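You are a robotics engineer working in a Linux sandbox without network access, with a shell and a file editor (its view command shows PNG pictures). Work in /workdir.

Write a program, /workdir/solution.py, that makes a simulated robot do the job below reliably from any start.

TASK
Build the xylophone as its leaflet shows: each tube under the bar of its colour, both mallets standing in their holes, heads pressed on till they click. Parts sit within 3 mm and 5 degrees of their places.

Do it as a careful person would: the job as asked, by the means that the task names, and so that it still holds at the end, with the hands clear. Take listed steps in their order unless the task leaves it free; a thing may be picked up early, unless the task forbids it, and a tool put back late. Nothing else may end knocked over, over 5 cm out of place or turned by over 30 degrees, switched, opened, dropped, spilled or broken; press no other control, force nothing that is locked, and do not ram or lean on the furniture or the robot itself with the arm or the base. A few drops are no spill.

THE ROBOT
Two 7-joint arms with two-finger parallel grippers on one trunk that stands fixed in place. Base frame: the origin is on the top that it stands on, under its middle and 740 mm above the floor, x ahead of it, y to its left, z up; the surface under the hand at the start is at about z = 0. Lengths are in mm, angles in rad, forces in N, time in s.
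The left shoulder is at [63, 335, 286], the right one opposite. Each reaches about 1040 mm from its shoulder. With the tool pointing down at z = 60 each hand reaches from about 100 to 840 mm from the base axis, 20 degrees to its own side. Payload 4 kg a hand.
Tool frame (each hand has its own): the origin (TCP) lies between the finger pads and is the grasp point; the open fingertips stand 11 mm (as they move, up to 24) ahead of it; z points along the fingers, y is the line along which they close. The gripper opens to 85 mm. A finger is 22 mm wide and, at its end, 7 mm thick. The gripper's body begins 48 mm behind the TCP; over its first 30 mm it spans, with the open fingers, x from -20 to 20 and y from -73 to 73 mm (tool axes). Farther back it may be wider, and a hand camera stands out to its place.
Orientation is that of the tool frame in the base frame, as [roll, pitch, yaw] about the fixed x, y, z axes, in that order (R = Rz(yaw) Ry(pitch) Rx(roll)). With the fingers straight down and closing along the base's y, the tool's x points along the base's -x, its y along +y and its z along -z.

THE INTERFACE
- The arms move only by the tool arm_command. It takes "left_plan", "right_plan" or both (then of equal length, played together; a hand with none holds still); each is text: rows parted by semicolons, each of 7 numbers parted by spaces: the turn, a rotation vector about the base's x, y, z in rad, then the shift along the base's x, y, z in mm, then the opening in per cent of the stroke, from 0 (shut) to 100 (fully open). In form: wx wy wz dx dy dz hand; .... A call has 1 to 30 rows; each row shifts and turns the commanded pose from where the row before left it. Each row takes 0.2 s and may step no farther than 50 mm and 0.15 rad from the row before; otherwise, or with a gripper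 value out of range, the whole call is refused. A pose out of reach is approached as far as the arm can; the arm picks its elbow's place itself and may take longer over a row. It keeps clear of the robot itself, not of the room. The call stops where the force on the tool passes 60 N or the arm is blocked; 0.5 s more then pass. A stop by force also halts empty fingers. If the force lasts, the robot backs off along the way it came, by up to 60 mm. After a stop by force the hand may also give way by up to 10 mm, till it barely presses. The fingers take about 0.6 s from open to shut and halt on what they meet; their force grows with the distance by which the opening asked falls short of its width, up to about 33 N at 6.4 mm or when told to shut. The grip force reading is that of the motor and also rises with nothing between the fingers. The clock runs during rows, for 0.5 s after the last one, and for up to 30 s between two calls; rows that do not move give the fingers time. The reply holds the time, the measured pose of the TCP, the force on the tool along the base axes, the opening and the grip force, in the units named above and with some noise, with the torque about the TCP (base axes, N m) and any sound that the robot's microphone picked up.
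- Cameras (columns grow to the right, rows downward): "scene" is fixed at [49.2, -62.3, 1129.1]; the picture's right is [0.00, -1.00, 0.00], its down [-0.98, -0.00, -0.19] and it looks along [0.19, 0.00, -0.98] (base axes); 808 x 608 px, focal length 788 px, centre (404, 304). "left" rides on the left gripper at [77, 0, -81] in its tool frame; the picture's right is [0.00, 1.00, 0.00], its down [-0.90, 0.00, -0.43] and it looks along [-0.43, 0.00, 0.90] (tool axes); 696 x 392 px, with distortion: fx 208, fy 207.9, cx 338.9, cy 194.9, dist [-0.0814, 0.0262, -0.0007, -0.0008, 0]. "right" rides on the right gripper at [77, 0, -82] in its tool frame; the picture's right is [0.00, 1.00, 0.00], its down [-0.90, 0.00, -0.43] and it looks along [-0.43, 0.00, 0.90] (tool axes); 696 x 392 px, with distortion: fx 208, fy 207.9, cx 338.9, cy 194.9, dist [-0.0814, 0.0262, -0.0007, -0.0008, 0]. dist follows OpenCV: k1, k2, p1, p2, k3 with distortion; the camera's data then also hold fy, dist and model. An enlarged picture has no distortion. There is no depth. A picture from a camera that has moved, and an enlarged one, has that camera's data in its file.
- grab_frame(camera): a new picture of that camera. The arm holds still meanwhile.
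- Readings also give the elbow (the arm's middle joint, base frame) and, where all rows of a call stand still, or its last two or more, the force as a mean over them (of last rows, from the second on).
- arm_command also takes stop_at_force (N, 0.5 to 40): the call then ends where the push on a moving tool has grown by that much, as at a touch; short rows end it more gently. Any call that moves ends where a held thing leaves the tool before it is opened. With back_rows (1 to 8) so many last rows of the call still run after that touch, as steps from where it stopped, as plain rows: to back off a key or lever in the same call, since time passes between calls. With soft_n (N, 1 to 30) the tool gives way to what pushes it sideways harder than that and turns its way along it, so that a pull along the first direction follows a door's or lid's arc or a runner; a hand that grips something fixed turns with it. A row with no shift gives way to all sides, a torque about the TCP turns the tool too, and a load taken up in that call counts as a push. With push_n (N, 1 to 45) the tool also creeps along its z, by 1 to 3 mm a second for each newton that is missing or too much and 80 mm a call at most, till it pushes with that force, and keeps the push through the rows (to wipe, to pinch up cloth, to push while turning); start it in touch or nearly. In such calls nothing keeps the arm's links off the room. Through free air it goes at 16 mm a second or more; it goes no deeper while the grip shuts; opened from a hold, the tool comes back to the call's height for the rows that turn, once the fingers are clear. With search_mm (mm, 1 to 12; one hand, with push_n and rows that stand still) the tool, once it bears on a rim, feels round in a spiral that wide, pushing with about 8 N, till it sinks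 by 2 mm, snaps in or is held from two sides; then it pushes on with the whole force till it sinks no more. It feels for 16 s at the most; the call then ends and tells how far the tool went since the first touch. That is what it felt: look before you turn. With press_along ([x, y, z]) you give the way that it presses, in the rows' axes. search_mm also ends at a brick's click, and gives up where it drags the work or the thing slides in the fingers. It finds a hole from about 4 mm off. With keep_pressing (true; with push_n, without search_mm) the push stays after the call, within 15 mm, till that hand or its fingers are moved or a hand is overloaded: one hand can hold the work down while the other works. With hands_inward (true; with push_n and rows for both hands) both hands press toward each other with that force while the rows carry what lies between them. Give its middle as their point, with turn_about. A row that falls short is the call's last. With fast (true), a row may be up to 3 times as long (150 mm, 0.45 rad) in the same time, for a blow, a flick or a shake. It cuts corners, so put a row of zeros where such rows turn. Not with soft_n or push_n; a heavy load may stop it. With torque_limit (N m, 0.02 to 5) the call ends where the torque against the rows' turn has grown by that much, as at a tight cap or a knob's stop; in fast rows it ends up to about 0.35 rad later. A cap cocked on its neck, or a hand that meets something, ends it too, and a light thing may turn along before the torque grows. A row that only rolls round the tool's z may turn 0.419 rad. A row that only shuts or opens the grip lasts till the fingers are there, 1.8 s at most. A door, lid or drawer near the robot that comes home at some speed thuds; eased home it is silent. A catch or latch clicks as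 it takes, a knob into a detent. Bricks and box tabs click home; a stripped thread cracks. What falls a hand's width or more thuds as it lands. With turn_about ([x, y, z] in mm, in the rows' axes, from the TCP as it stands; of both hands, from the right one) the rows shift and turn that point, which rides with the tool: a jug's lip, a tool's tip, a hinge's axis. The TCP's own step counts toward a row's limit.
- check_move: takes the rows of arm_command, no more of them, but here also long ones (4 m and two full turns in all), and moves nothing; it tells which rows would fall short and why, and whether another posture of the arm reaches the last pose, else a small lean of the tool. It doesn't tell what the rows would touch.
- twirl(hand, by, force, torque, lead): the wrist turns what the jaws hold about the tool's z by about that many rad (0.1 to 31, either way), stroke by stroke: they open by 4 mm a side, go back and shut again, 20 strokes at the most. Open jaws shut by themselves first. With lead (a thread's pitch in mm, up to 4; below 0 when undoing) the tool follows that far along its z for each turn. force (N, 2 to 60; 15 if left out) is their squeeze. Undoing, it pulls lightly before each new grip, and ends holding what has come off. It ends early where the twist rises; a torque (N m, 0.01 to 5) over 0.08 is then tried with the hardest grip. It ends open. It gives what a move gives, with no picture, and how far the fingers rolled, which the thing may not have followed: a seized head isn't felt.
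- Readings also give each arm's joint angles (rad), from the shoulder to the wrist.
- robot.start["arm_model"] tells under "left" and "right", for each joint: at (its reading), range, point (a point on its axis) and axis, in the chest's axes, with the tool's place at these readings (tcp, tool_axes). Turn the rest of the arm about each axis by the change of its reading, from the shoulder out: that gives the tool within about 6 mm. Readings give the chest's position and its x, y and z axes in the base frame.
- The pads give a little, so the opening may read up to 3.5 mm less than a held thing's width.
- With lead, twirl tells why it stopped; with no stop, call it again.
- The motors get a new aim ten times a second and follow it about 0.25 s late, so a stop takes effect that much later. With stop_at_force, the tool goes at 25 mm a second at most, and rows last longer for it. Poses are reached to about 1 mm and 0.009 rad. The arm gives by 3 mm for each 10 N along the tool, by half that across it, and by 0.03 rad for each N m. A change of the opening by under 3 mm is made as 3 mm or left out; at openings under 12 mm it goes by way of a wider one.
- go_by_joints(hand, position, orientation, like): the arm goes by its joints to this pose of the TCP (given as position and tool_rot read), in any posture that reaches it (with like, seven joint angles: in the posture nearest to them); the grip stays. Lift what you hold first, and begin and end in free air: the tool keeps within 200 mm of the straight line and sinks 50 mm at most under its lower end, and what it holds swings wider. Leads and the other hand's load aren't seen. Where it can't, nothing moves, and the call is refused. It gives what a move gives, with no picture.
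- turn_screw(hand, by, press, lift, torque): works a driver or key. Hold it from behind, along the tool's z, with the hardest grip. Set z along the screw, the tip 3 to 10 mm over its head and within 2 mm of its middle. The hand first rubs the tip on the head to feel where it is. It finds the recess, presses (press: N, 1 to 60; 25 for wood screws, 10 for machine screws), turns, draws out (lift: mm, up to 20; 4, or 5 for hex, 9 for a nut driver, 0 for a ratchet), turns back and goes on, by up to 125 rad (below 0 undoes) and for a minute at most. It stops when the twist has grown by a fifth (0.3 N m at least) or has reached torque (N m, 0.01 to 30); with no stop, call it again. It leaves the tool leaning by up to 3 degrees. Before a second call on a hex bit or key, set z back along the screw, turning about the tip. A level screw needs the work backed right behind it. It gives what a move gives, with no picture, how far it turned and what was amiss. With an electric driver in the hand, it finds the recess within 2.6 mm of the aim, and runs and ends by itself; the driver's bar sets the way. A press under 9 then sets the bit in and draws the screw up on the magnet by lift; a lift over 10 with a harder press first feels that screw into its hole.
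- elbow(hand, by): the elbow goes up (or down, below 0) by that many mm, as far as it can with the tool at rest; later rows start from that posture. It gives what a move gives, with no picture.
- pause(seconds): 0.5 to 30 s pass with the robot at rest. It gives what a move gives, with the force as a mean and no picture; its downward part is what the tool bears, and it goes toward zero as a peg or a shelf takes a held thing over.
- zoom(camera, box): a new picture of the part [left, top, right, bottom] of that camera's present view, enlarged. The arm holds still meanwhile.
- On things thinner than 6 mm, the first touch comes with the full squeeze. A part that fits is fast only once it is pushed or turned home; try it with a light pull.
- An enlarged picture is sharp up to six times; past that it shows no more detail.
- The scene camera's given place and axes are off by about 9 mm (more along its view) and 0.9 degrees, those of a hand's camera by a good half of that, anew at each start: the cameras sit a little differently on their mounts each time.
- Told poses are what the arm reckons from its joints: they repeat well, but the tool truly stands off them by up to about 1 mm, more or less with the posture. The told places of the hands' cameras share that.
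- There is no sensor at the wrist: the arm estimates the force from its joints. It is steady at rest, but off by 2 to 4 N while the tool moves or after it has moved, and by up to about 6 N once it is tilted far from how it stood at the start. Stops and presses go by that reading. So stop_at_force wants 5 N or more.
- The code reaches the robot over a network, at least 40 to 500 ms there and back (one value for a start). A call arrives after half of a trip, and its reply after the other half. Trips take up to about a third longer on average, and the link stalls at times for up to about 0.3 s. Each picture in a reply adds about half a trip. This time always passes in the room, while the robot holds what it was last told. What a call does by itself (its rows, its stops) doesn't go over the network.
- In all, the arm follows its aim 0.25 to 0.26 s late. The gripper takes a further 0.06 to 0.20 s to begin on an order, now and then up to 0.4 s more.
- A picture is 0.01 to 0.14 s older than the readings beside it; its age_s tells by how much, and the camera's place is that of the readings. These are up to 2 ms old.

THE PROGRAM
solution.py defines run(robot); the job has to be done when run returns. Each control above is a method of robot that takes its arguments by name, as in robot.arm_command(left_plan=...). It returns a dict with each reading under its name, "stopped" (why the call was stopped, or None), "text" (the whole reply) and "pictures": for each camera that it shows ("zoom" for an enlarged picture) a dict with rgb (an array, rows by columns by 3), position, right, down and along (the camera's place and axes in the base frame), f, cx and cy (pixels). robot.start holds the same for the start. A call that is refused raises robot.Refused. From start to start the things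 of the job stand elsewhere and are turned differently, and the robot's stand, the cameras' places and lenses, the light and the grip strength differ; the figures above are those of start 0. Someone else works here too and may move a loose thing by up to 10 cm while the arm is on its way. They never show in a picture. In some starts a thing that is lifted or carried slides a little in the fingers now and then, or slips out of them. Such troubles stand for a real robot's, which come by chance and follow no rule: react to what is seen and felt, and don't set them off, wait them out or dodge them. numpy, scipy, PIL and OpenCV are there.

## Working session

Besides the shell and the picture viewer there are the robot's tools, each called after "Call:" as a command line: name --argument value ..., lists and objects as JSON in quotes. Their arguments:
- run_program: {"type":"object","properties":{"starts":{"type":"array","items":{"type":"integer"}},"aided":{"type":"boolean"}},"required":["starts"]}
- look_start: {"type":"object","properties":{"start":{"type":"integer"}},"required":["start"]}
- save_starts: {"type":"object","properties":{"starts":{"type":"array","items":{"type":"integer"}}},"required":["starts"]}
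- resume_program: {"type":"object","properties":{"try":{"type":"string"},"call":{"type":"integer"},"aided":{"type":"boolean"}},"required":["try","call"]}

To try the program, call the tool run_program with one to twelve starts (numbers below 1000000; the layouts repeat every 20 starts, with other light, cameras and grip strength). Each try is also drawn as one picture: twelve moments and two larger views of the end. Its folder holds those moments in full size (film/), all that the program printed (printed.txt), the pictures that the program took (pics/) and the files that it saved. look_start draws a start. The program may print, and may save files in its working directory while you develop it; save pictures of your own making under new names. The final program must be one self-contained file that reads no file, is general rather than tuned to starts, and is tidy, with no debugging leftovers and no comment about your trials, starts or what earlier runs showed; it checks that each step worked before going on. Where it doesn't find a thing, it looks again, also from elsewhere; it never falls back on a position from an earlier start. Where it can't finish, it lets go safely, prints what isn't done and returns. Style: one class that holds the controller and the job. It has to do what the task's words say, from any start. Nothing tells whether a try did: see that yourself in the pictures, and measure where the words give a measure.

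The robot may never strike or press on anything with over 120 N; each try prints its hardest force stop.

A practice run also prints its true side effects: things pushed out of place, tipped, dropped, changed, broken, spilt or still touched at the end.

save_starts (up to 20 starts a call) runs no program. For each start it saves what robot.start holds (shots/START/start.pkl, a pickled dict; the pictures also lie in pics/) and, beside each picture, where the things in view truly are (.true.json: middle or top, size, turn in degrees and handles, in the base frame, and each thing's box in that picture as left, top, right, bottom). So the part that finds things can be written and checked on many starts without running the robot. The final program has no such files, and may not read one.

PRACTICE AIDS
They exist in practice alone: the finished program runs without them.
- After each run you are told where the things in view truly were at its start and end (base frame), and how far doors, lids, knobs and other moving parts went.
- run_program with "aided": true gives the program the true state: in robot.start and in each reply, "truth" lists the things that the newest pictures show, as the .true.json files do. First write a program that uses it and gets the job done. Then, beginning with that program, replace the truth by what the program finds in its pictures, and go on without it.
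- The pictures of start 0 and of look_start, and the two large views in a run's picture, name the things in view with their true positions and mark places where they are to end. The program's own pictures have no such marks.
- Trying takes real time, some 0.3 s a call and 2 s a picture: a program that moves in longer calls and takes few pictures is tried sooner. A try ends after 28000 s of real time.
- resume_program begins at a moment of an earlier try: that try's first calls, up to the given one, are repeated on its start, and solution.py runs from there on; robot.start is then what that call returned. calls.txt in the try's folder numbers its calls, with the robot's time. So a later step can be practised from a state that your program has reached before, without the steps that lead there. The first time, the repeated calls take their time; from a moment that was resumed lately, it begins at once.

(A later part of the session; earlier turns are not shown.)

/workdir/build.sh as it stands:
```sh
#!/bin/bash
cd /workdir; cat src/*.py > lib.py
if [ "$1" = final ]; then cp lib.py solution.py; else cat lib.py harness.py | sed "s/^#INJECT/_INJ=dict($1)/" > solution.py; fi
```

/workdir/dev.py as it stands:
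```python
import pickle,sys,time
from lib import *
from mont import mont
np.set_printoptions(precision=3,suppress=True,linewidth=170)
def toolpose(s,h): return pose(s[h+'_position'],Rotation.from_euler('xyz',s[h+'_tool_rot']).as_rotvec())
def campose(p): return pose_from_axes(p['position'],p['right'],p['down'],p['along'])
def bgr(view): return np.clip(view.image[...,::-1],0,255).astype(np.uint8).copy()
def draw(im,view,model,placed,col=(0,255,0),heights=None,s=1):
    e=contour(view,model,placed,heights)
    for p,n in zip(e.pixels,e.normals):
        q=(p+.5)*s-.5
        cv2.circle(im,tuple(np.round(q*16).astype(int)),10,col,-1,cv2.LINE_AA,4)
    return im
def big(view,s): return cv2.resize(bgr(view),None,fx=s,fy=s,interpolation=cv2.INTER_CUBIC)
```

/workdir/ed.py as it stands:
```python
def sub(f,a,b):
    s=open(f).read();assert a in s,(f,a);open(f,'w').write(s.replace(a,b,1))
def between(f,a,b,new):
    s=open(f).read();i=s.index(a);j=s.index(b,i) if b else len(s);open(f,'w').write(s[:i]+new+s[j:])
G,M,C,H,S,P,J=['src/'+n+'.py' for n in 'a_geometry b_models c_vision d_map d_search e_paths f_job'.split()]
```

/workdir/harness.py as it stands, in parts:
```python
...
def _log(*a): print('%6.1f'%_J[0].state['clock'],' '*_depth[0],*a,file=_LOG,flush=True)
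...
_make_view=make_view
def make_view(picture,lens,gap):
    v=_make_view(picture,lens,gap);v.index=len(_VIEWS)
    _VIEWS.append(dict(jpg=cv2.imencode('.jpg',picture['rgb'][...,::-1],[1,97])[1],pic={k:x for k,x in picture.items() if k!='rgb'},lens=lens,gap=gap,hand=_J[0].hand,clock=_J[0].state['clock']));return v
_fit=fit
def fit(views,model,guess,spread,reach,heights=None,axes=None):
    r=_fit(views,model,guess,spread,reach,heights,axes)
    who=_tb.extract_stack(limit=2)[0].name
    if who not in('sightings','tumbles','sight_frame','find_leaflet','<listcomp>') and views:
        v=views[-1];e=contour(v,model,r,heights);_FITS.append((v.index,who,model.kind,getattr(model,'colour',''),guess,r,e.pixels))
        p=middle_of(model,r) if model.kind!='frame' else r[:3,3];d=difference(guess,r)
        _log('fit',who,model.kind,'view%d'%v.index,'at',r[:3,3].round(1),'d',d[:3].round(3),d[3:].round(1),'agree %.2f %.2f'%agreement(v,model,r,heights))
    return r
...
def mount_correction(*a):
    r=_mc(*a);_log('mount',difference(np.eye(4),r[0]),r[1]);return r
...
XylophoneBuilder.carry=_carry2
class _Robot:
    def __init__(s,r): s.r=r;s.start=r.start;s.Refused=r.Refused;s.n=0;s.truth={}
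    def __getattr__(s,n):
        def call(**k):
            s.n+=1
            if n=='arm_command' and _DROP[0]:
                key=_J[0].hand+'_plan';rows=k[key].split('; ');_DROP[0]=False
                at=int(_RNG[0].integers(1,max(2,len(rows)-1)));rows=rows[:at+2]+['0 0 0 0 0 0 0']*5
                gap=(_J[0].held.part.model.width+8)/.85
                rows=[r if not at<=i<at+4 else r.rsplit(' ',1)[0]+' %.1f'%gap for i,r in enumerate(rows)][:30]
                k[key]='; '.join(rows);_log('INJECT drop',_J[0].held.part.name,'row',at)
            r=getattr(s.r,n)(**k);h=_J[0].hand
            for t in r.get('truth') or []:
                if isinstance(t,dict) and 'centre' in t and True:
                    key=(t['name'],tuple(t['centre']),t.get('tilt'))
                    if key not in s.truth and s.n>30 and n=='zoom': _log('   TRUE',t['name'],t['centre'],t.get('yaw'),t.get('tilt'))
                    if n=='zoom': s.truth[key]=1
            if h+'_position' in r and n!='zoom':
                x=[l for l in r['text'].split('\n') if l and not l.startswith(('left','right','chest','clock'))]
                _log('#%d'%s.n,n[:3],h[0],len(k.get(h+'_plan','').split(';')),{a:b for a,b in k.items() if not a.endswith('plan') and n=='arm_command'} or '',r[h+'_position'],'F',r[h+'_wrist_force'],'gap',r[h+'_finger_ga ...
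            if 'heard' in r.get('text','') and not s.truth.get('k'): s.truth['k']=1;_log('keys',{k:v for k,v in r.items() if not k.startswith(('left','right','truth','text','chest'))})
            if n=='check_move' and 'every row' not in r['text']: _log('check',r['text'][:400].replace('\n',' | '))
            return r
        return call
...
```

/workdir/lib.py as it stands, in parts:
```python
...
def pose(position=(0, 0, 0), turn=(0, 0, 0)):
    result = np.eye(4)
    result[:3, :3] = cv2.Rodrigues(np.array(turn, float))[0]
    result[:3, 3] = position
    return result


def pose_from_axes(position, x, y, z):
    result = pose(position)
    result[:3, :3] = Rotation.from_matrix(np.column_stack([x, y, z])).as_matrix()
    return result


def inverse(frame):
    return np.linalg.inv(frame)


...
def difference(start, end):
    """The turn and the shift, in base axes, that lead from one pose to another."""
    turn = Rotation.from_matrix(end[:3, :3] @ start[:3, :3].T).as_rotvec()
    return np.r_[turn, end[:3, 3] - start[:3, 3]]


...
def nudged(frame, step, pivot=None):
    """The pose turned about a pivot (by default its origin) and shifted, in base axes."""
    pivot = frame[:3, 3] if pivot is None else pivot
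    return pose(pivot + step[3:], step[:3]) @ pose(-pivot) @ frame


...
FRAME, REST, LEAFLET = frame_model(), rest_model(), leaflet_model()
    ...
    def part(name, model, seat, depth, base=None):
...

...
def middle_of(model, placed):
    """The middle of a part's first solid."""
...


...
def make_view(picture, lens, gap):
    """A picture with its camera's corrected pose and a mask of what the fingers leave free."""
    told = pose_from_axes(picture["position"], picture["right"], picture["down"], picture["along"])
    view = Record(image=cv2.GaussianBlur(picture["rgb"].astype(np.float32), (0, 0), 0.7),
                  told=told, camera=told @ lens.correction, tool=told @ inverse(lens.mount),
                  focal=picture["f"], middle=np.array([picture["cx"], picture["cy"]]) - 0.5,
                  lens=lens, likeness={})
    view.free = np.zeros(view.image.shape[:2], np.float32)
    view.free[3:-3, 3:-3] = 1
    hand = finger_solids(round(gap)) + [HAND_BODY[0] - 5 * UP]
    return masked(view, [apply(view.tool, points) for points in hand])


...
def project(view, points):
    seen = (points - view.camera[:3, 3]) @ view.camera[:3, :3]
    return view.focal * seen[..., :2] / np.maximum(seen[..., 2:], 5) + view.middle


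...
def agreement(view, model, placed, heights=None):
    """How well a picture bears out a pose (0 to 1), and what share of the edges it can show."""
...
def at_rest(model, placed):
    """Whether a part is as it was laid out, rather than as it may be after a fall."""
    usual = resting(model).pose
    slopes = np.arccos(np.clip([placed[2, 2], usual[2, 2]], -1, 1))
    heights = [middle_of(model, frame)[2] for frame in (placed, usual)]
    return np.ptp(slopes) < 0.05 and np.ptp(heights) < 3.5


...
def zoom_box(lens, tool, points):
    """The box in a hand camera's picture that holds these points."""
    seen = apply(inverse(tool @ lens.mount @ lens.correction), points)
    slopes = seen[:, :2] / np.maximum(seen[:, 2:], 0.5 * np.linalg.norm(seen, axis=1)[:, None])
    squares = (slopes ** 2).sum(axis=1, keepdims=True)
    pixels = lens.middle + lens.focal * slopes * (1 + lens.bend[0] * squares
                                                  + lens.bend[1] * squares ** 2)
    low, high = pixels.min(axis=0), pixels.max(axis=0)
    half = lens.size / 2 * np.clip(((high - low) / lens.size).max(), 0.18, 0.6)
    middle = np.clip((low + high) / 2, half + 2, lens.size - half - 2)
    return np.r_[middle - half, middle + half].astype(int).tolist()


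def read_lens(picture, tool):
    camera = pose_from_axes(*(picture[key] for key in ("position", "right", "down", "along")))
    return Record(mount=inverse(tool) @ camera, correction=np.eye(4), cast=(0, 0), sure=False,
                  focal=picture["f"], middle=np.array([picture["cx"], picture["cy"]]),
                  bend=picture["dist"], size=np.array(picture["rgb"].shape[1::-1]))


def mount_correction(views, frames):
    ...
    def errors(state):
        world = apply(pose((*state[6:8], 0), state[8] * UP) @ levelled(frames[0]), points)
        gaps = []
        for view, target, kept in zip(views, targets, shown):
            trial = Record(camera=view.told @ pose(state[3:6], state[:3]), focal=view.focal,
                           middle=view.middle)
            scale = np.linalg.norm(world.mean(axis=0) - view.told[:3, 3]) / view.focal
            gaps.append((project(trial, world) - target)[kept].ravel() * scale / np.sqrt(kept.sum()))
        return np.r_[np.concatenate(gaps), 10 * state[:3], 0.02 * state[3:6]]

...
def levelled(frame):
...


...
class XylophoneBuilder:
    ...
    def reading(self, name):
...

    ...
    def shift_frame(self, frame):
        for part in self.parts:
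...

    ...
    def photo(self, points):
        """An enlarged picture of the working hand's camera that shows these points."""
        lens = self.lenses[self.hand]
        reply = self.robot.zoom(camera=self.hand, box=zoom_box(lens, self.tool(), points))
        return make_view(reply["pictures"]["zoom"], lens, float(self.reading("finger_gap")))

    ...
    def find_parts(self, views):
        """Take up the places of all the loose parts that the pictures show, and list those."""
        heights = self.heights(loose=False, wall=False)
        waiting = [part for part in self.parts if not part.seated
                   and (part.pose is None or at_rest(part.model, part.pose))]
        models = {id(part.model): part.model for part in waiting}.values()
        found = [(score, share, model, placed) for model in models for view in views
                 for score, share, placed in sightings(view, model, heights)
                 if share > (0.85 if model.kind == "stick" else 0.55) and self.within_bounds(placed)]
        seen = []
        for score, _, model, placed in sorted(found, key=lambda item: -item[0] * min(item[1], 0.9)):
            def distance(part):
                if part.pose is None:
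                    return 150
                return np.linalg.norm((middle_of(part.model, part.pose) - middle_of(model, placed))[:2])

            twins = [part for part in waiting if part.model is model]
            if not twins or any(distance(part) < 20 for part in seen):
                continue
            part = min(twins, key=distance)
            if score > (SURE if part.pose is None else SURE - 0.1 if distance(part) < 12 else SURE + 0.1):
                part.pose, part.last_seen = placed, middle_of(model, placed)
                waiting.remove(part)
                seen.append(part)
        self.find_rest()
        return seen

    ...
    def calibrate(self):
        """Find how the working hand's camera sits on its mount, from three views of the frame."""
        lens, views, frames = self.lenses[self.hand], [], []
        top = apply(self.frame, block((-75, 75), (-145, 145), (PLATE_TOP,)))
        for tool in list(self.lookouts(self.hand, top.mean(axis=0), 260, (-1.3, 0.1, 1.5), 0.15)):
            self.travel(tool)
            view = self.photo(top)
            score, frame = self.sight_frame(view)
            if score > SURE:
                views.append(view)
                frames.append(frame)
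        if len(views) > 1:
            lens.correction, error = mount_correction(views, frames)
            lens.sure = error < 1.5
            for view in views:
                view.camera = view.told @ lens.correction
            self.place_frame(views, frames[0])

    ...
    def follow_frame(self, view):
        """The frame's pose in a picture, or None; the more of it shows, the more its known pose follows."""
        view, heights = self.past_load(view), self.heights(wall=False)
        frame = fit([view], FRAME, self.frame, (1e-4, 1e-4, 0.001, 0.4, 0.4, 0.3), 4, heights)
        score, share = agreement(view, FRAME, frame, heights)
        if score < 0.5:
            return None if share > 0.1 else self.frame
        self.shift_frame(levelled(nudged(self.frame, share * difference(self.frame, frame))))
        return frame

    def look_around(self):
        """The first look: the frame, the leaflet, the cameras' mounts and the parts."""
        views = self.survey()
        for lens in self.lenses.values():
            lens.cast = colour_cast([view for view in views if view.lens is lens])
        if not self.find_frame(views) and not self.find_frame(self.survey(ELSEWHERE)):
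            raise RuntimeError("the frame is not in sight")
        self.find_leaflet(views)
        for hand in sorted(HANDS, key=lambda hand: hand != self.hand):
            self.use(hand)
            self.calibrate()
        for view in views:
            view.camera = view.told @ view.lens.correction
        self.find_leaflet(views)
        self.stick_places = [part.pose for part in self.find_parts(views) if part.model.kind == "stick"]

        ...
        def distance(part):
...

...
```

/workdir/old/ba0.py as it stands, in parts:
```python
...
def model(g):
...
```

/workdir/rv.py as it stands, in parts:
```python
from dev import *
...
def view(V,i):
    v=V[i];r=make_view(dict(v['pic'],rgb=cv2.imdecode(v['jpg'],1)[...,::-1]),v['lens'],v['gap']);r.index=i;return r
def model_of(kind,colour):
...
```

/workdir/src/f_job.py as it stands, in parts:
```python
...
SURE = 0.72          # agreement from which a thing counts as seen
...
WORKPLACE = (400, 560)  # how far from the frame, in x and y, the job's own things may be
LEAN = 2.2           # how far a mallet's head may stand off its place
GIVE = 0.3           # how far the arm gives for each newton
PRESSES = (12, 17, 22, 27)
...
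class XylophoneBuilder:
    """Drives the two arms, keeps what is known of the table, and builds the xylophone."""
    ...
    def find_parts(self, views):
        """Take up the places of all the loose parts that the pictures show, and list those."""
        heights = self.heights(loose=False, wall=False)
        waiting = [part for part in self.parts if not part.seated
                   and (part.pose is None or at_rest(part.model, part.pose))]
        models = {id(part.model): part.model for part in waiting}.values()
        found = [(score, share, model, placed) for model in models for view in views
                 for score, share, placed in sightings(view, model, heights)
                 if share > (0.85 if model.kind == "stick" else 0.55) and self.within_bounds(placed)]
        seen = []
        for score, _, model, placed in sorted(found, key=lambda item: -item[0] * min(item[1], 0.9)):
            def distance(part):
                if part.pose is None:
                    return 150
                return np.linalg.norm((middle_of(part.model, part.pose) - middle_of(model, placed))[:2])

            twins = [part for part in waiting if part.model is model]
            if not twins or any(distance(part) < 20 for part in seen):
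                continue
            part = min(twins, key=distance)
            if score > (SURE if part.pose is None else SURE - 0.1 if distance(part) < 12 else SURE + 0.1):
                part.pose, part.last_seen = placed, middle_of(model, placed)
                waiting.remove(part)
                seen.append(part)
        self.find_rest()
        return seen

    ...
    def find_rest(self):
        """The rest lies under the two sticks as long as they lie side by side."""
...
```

```bash
cd /workdir && cp -r src old/src_020 && cat > p6.py <<'E'
from ed import *
between(C,'def make_view(','    view.free = np.zeros','''def make_view(picture, lens, tool, gap):
    """A picture with its camera's corrected pose and a mask of what the fingers leave free."""
    view = Record(image=cv2.GaussianBlur(picture["rgb"].astype(np.float32), (0, 0), 0.7),
                  tool=tool, camera=tool @ lens.mount, lens=lens, likeness={},
                  focal=picture["f"], middle=np.array([picture["cx"], picture["cy"]]) - 0.5)
''')
sub(P,'inverse(tool @ lens.mount @ lens.correction)','inverse(tool @ lens.mount)')
sub(P,'correction=np.eye(4), ','')
sub(P,'Record(camera=view.told @ pose(state[3:6], state[:3])','Record(camera=view.camera @ pose(state[3:6], state[:3])')
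sub(P,'view.told[:3, 3]','view.camera[:3, 3]')
sub(J,'''        reply = self.robot.zoom(camera=self.hand, box=zoom_box(lens, self.tool(), points))
        return make_view(reply["pictures"]["zoom"], lens, float(self.reading("finger_gap")))''',
'''        self.state.update(self.robot.zoom(camera=self.hand, box=zoom_box(lens, self.tool(), points)))
        return make_view(self.state["pictures"]["zoom"], lens, self.tool(), float(self.reading("finger_gap")))''')
sub(J,'''            lens.correction, error = mount_correction(views, frames)
            lens.sure = error < 1.5
            for view in views:
                view.camera = view.told @ lens.correction
''','''            correction, error = mount_correction(views, frames)
            lens.mount, lens.sure = lens.mount @ correction, error < 1.5
            for view in views:
                view.camera = view.tool @ lens.mount
''')
sub(J,'view.camera = view.told @ view.lens.correction','view.camera = view.tool @ view.lens.mount')
between(J,'        frame = fit([view], FRAME, self.frame, (1e-4, 1e-4, 0.001','    def look_around','''        for spread in (0.4, 1.5):
            frame = fit([view], FRAME, self.frame, (1e-4, 1e-4, 0.001, spread, spread, 0.3), 4, heights)
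            score, share = agreement(view, FRAME, frame, heights)
            if score > 0.5:
                self.shift_frame(levelled(nudged(self.frame, share * difference(self.frame, frame))))
                return frame
        return None if share > 0.1 and score < 0.35 else self.frame

''')
sub(S,'return np.ptp(slopes) < 0.05 and','return np.ptp(slopes) < (0.1 if model.kind == "stick" else 0.05) and')
sub(J,'''            if not twins or any(distance(part) < 20 for part in seen):''','''            known = [part for part in self.parts if part.model is model and part not in waiting]
            if not twins or any(distance(part) < 20 for part in seen + known):''')
sub('harness.py','def make_view(picture,lens,gap):\n    v=_make_view(picture,lens,gap)','def make_view(picture,lens,tool,gap):\n    v=_make_view(picture,lens,tool,gap)')
sub('harness.py','lens=lens,gap=gap,','lens=lens,gap=gap,tool=tool,')
sub('rv.py',"v=V[i];r=make_view(dict(v['pic'],rgb=cv2.imdecode(v['jpg'],1)[...,::-1]),v['lens'],v['gap'])",
"""v=V[i];p=v['pic'];L=v['lens']
    if 'tool' not in v:
        v['tool']=pose_from_axes(p['position'],p['right'],p['down'],p['along'])@inverse(L.mount);L=v['lens']=Record(**{**vars(L),'mount':L.mount@L.correction})
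    r=make_view(dict(p,rgb=cv2.imdecode(v['jpg'],1)[...,::-1]),L,v['tool'],v['gap'])""")
E
python p6.py && grep -n "told\|correction" src/*.py; for b in 010 011 012 013 014 015 019 020; do for d in runs/${b}_start*; do grep -q INJECT $d/log.txt 2>/dev/null || grep -h "slipped out" $d/printed.txt 2>/dev/null | sed "s|^|$d |"; done; done | cut -c6-; ls -d runs/01[0-5]_* runs/019_* runs/020_* | wc -l
```

```text
src/e_paths.py:62:def mount_correction(views, frames):
src/f_job.py:326:            correction, error = mount_correction(views, frames)
src/f_job.py:327:            lens.mount, lens.sure = lens.mount @ correction, error < 1.5
011_start127 the blue bar slipped out
013_start122 the blue bar slipped out
013_start131 the blue bar slipped out
013_start134 the red bar slipped out
013_start136 the orange bar slipped out
013_start139 the orange bar slipped out
014_start148 Setback: the orange bar slipped out.
014_start149 Setback: the blue bar slipped out.
015_start162 Setback: the yellow bar slipped out.
015_start169 Setback: the yellow bar slipped out.
015_start174 Setback: the blue bar slipped out.
015_start174 Setback: the blue bar slipped out.
019_start220 Setback: the first stick slipped out.
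019_start225 Setback: the first stick slipped out.
019_start225 Setback: the first head slipped out.
019_start226 Setback: the yellow bar slipped out.
019_start226 Setback: the red bar slipped out.
019_start227 Setback: the green bar slipped out.
019_start228 Setback: the second head slipped out.
020_start230 Setback: the blue bar slipped out.
020_start233 Setback: the yellow bar slipped out.
020_start238 Setback: the green bar slipped out.
60
```

```bash
cd /workdir && awk '$1>370 && $1<1100' runs/020_start230/log.txt | grep "< take\|> insert\|!!\|set_aside\|TRUE.*bar\|enter\|look_for\|make_room\|TRUE.*stick" | sed 's/  */ /g' | cut -c1-170 | head -90
```

```text
 378.0 < take {hand=left take={tool=<474.7 384.5 26.9|-7 0> width=28.00 gap=48.00 room=0.00 cost=0.00} leave={tool=<378.8 -73.1 120.9|0 0> goal=<378.8 -73.1 94.0|0 57> dr
 378.0 > insert blue bar
 380.2 !! travel RuntimeError('the blue bar slipped out')
 380.2 !! insert RuntimeError('the blue bar slipped out')
 380.2 > look_for blue bar
 384.8 TRUE blue-dot bar [483.0, 458.0, 14.0] 150.0 90
 448.4 < take {hand=left take={tool=<489.8 457.4 46.2|3 19> width=12.00 gap=32.00 room=0.00 cost=0.00} leave={tool=<427.4 428.1 60.3|57 76> goal=<427.2 459.9 51.6|0 57> d
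 448.4 > set_aside blue bar [<427.2 459.9 51.6|0 57>]
 464.0 > look_for blue bar
 471.6 TRUE blue-dot bar [439.0, 468.0, 17.0] 145.0 89
 539.0 < take {hand=left take={tool=<442.0 467.7 47.2|163 2> width=12.00 gap=32.00 room=0.00 cost=0.52} leave={tool=<439.7 468.7 35.0|45 45> goal=<451.5 457.0 9.9|0 57> d
 539.0 > set_aside blue bar [<451.5 457.0 9.9|0 57>]
 558.0 > look_for blue bar
 564.3 TRUE blue-dot bar [452.0, 458.0, 9.0] -46.0 2
 604.1 < take {hand=left take={tool=<206.9 251.2 28.3|-16 39> width=28.00 gap=48.00 room=0.00 cost=0.00} leave={tool=<390.0 10.9 122.4|0 39> goal=<378.5 10.9 94.0|0 57> d
 604.1 > insert yellow bar
 608.0 TRUE yellow-dot bar [379.0, 11.0, 174.0] -90.0 0
 610.6 TRUE yellow-dot bar [380.0, 10.0, 137.0] -90.0 0
 610.6 > enter yellow bar <391.2 10.6 140.4|0 39> 0
 616.8 TRUE yellow-dot bar [379.0, 11.0, 100.0] -90.0 0
 616.8 < enter True
 670.8 < take {hand=left take={tool=<286.4 169.9 26.8|-173 0> width=28.00 gap=48.00 room=1.50 cost=2.50} leave={tool=<526.3 340.1 26.9|0 0> goal=<448.8 340.1 0.0|0 57> dr
 670.8 > set_aside orange bar [<448.8 340.1 0.0|0 57>]
 692.6 TRUE orange-dot bar [450.0, 340.0, 6.0] 90.0 0
 702.8 < take {hand=left take={tool=<488.5 283.0 29.1|-2 19> width=28.00 gap=40.00 room=0.30 cost=0.30} leave={tool=<467.6 95.4 123.2|0 20> goal=<378.5 95.1 94.0|0 57> dr
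 702.8 > insert red bar
 706.3 TRUE red-dot bar [377.0, 95.0, 174.0] -90.0 0
 709.6 TRUE red-dot bar [380.0, 94.0, 174.0] -89.0 0
 712.2 TRUE red-dot bar [380.0, 95.0, 137.0] -90.0 0
 712.2 > enter red bar <471.5 94.8 142.0|0 19> 0
 718.5 TRUE red-dot bar [388.0, 94.0, 139.0] -90.0 25
 718.5 < enter False
 722.5 TRUE red-dot bar [388.0, 94.0, 173.0] -90.0 24
 722.5 !! insert RuntimeError('the frame is not where it was')
 722.5 > look_for_frame
 728.1 TRUE red-dot bar [345.0, 25.0, 289.0] -137.0 4
 734.1 TRUE red-dot bar [361.0, -55.0, 288.0] -22.0 4
 743.9 TRUE red-dot bar [424.0, 6.0, 287.0] 108.0 4
 743.9 > insert red bar
 754.2 TRUE red-dot bar [379.0, 94.0, 174.0] -90.0 1
 756.7 TRUE red-dot bar [379.0, 94.0, 137.0] -90.0 1
 756.7 > enter red bar <463.0 94.8 141.3|0 4> 0
 763.0 TRUE red-dot bar [389.0, 94.0, 140.0] -90.0 26
 763.0 < enter False
 767.0 TRUE red-dot bar [389.0, 94.0, 176.0] -90.0 26
 767.0 > enter red bar <456.2 94.9 135.2|0 27> 0
 777.7 TRUE red-dot bar [390.0, 95.0, 138.0] -91.0 25
 777.7 < enter False
 781.6 TRUE red-dot bar [389.0, 95.0, 174.0] -90.0 25
 781.6 > enter red bar <451.1 93.1 130.7|0 44> 0
 792.2 TRUE red-dot bar [379.0, 95.0, 114.0] -90.0 8
 792.2 < enter True
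 798.0 TRUE red-dot bar [378.0, 95.0, 100.0] -90.0 0
 818.4 < take {hand=left take={tool=<450.4 340.0 26.8|0 0> width=28.00 gap=48.00 room=0.00 cost=0.00} leave={tool=<379.4 52.8 120.9|0 0> goal=<379.4 52.8 94.0|0 57> drop=
 818.4 > insert orange bar
 822.5 TRUE orange-dot bar [379.0, 52.0, 174.0] 90.0 0
 825.1 TRUE orange-dot bar [380.0, 53.0, 136.0] 90.0 0
 825.1 > enter orange bar <381.6 52.7 139.5|0 0> 6
 832.4 TRUE orange-dot bar [379.0, 52.0, 108.0] 90.0 0
 832.4 < enter True
 838.2 TRUE orange-dot bar [379.0, 52.0, 100.0] 90.0 0
 855.6 < take {hand=left take={tool=<452.6 457.3 26.9|44 0> width=28.00 gap=48.00 room=0.00 cost=0.02} leave={tool=<379.5 -73.2 120.9|0 0> goal=<379.5 -73.2 94.0|0 57> dr
 855.6 > insert blue bar
 862.1 TRUE blue-dot bar [382.0, -74.0, 177.0] -90.0 2
 865.4 TRUE blue-dot bar [381.0, -74.0, 175.0] -90.0 0
 868.0 TRUE blue-dot bar [382.0, -74.0, 138.0] -90.0 0
 868.0 > enter blue bar <380.6 -73.3 137.8|0 2> 0
 872.9 < enter False
 875.6 TRUE blue-dot bar [382.0, -73.0, 138.0] -90.0 0
 875.6 > enter blue bar <380.5 -73.3 137.7|0 2> 0
 880.2 < enter False
 882.9 TRUE blue-dot bar [381.0, -73.0, 138.0] -90.0 0
 882.9 > enter blue bar <380.4 -74.9 137.8|0 2> 0
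 887.5 < enter False
 890.2 > enter blue bar <380.4 -71.8 137.7|0 2> 0
 894.8 < enter False
 897.5 > enter blue bar <378.4 -73.3 137.8|0 2> 0
 903.8 TRUE blue-dot bar [379.0, -74.0, 102.0] -90.0 0
 903.8 < enter True
 909.6 TRUE blue-dot bar [379.0, -74.0, 100.0] -90.0 0
 917.5 !! take RuntimeError('the second stick is not where it was')
 917.5 > look_for second stick
1084.2 < take {hand=left take={tool=<398.3 231.9 26.9|-1 0> width=28.00 gap=48.00 room=0.00 cost=0.01} leave={tool=<379.1 -31.2 120.9|0 0> goal=<379.1 -31.2 94.0|0 57> dr
1084.2 > insert green bar
1088.1 TRUE green-dot bar [379.0, -31.0, 174.0] -90.0 0
1090.7 TRUE green-dot bar [380.0, -32.0, 137.0] -90.0 0
1090.7 > enter green bar <381.6 -31.3 139.9|0 0> 6
1095.2 < enter False
1098.0 TRUE green-dot bar [380.0, -31.0, 137.0] -90.0 0
1098.0 > enter green bar <381.7 -31.4 139.9|0 0> 6
```

```bash
cd /workdir && grep -n "second stick" runs/020_start230/log.txt | awk '$2<1090' | grep -v "sits\|> plan" | sed 's/  */ /g' | cut -c1-200 | head -30;  awk '$1>909 && $1<918' runs/020_start230/log.txt | sed 's/  */ /g' | cut -c1-200 | tail -12
```

```text
55: 124.9 < find_parts [blue bar,yellow bar,green bar,red bar,orange bar,first head,first stick,second stick,second head,blue tube,orange tube,green tube,yellow tube,red tube]
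212: 234.5 < find_parts [yellow tube,second head,orange tube,second stick]
266: 275.2 < find_parts [orange tube,second stick,second head]
522: 582.8 < find_parts [blue bar,red bar,second stick,green bar]
980: 909.6 < choose second stick
981: 909.6 > take second stick
989: 917.5 !! take RuntimeError('the second stick is not where it was')
990: 917.5 > look_for second stick
1013: 938.2 > find_fallen second stick [view114,view115,view116] [434.553 262.918 19. ]
1035: 964.6 > find_fallen second stick [view117,view118,view119] [509.037 389.82 0. ]
1057: 991.5 > find_fallen second stick [view120,view121,view122] [509.037 124.82 0. ]
 909.6 < choose second stick
 909.6 > take second stick
 909.6 > plan second stick
 909.6 < plan {hand=left take={tool=<353.6 264.7 38.5|-1 0> width=7.00 gap=27.00 room=0.00 cost=0.27} leave={tool=<428.3 -315.5 35.9|-179 30> goal=<323.3 -325.8 19.0|0 57> drop=0 cost=0.42} cost=2.94}
 909.6 > travel <353.6 264.7 158.5|-1 0>
 909.6 #431 arm l 12 [352.9, 264.3, 158.5] F [-2.5, 0.2, 0.5] gap 85.1 q 0.4 0.2 0.2 2.2 -0.1 0.8 -0.1 
 917.5 > find_parts [view113]
 917.5 < find_parts [green bar]
 917.5 fit confirm stick view113 at [458.5 262.1 19. ] d [ 0. 0. -0.001] [-0. -0.3 0. ] agree 0.00 1.00
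 917.5 !! take RuntimeError('the second stick is not where it was')
 917.5 > look_for second stick
 917.5 #433 arm l 1 [352.9, 264.4, 158.4] F [-2.5, 0.2, 0.4] gap 85.1 q 0.4 0.2 0.2 2.2 -0.1 0.8 -0.1 
```

```bash
cd /workdir && cat > p6.py <<'E'
from ed import *
between(J,'        seen = []\n        for score, _, model','        self.find_rest()','''        seen = []
        for score, _, model, placed in sorted(found, key=lambda item: -item[0] * min(item[1], 0.9)):
            def distance(part):
                if part.pose is None:
                    return STRAY
                return np.linalg.norm((middle_of(part.model, part.pose) - middle_of(model, placed))[:2])

            part = min((part for part in self.parts if part.model is model), key=distance)
            if part not in waiting or distance(part) > STRAY or any(distance(other) < 20 for other in seen):
                continue
            if score > (SURE if part.pose is None else SURE - 0.1 if distance(part) < 12 else SURE + 0.1):
                part.pose, part.last_seen = placed, middle_of(model, placed)
                waiting.remove(part)
                seen.append(part)
''')
sub(J,'LEAN = 2.2','STRAY = 150.0        # how far from where it was seen a part may turn up unnoticed\nLEAN = 2.2')
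sub('harness.py','class _Robot:','''_press=XylophoneBuilder.press
def _press2(self,home):
    global PRESSES
    keep=PRESSES
    if self.held and _INJ.get('weak',(0,0))[0]>0 and _RNG[0].random()<_INJ['weak'][1]:
        _INJ['weak']=(_INJ['weak'][0]-1,_INJ['weak'][1]);PRESSES=(8,);_log('INJECT weak')
    try: return _press(self,home)
    finally: PRESSES=keep
XylophoneBuilder.press=_press2
class _Robot:''')
E
python p6.py; sed -n '/def find_parts/,/def within_bounds/p' src/f_job.py
```

```text
    def find_parts(self, views):
        """Take up the places of all the loose parts that the pictures show, and list those."""
        heights = self.heights(loose=False, wall=False)
        waiting = [part for part in self.parts if not part.seated
                   and (part.pose is None or at_rest(part.model, part.pose))]
        models = {id(part.model): part.model for part in waiting}.values()
        found = [(score, share, model, placed) for model in models for view in views
                 for score, share, placed in sightings(view, model, heights)
                 if share > (0.85 if model.kind == "stick" else 0.55) and self.within_bounds(placed)]
        seen = []
        for score, _, model, placed in sorted(found, key=lambda item: -item[0] * min(item[1], 0.9)):
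            def distance(part):
                if part.pose is None:
                    return STRAY
                return np.linalg.norm((middle_of(part.model, part.pose) - middle_of(model, placed))[:2])

            part = min((part for part in self.parts if part.model is model), key=distance)
            if part not in waiting or distance(part) > STRAY or any(distance(other) < 20 for other in seen):
                continue
            if score > (SURE if part.pose is None else SURE - 0.1 if distance(part) < 12 else SURE + 0.1):
                part.pose, part.last_seen = placed, middle_of(model, placed)
                waiting.remove(part)
                seen.append(part)
        self.find_rest()
        return seen

    def within_bounds(self, placed):
```

```bash
cd /workdir && cat > p6.py <<'E'
from ed import *
between(J,'            part = min((part for part in self.parts if part.model is model)','            if score > (SURE if','''            twins = [part for part in self.parts if part.model is model]
            part = min((twin for twin in twins if twin in waiting), key=distance, default=None)
            taken = seen + [twin for twin in twins if twin not in waiting]
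            if not part or distance(part) > STRAY or any(distance(other) < 20 for other in taken):
                continue
''')
E
python p6.py; ./build.sh "bar=(1,.4),weak=(1,.5)" && python -c "import solution" ; rm -f log.txt
```

```text
(no output)
```

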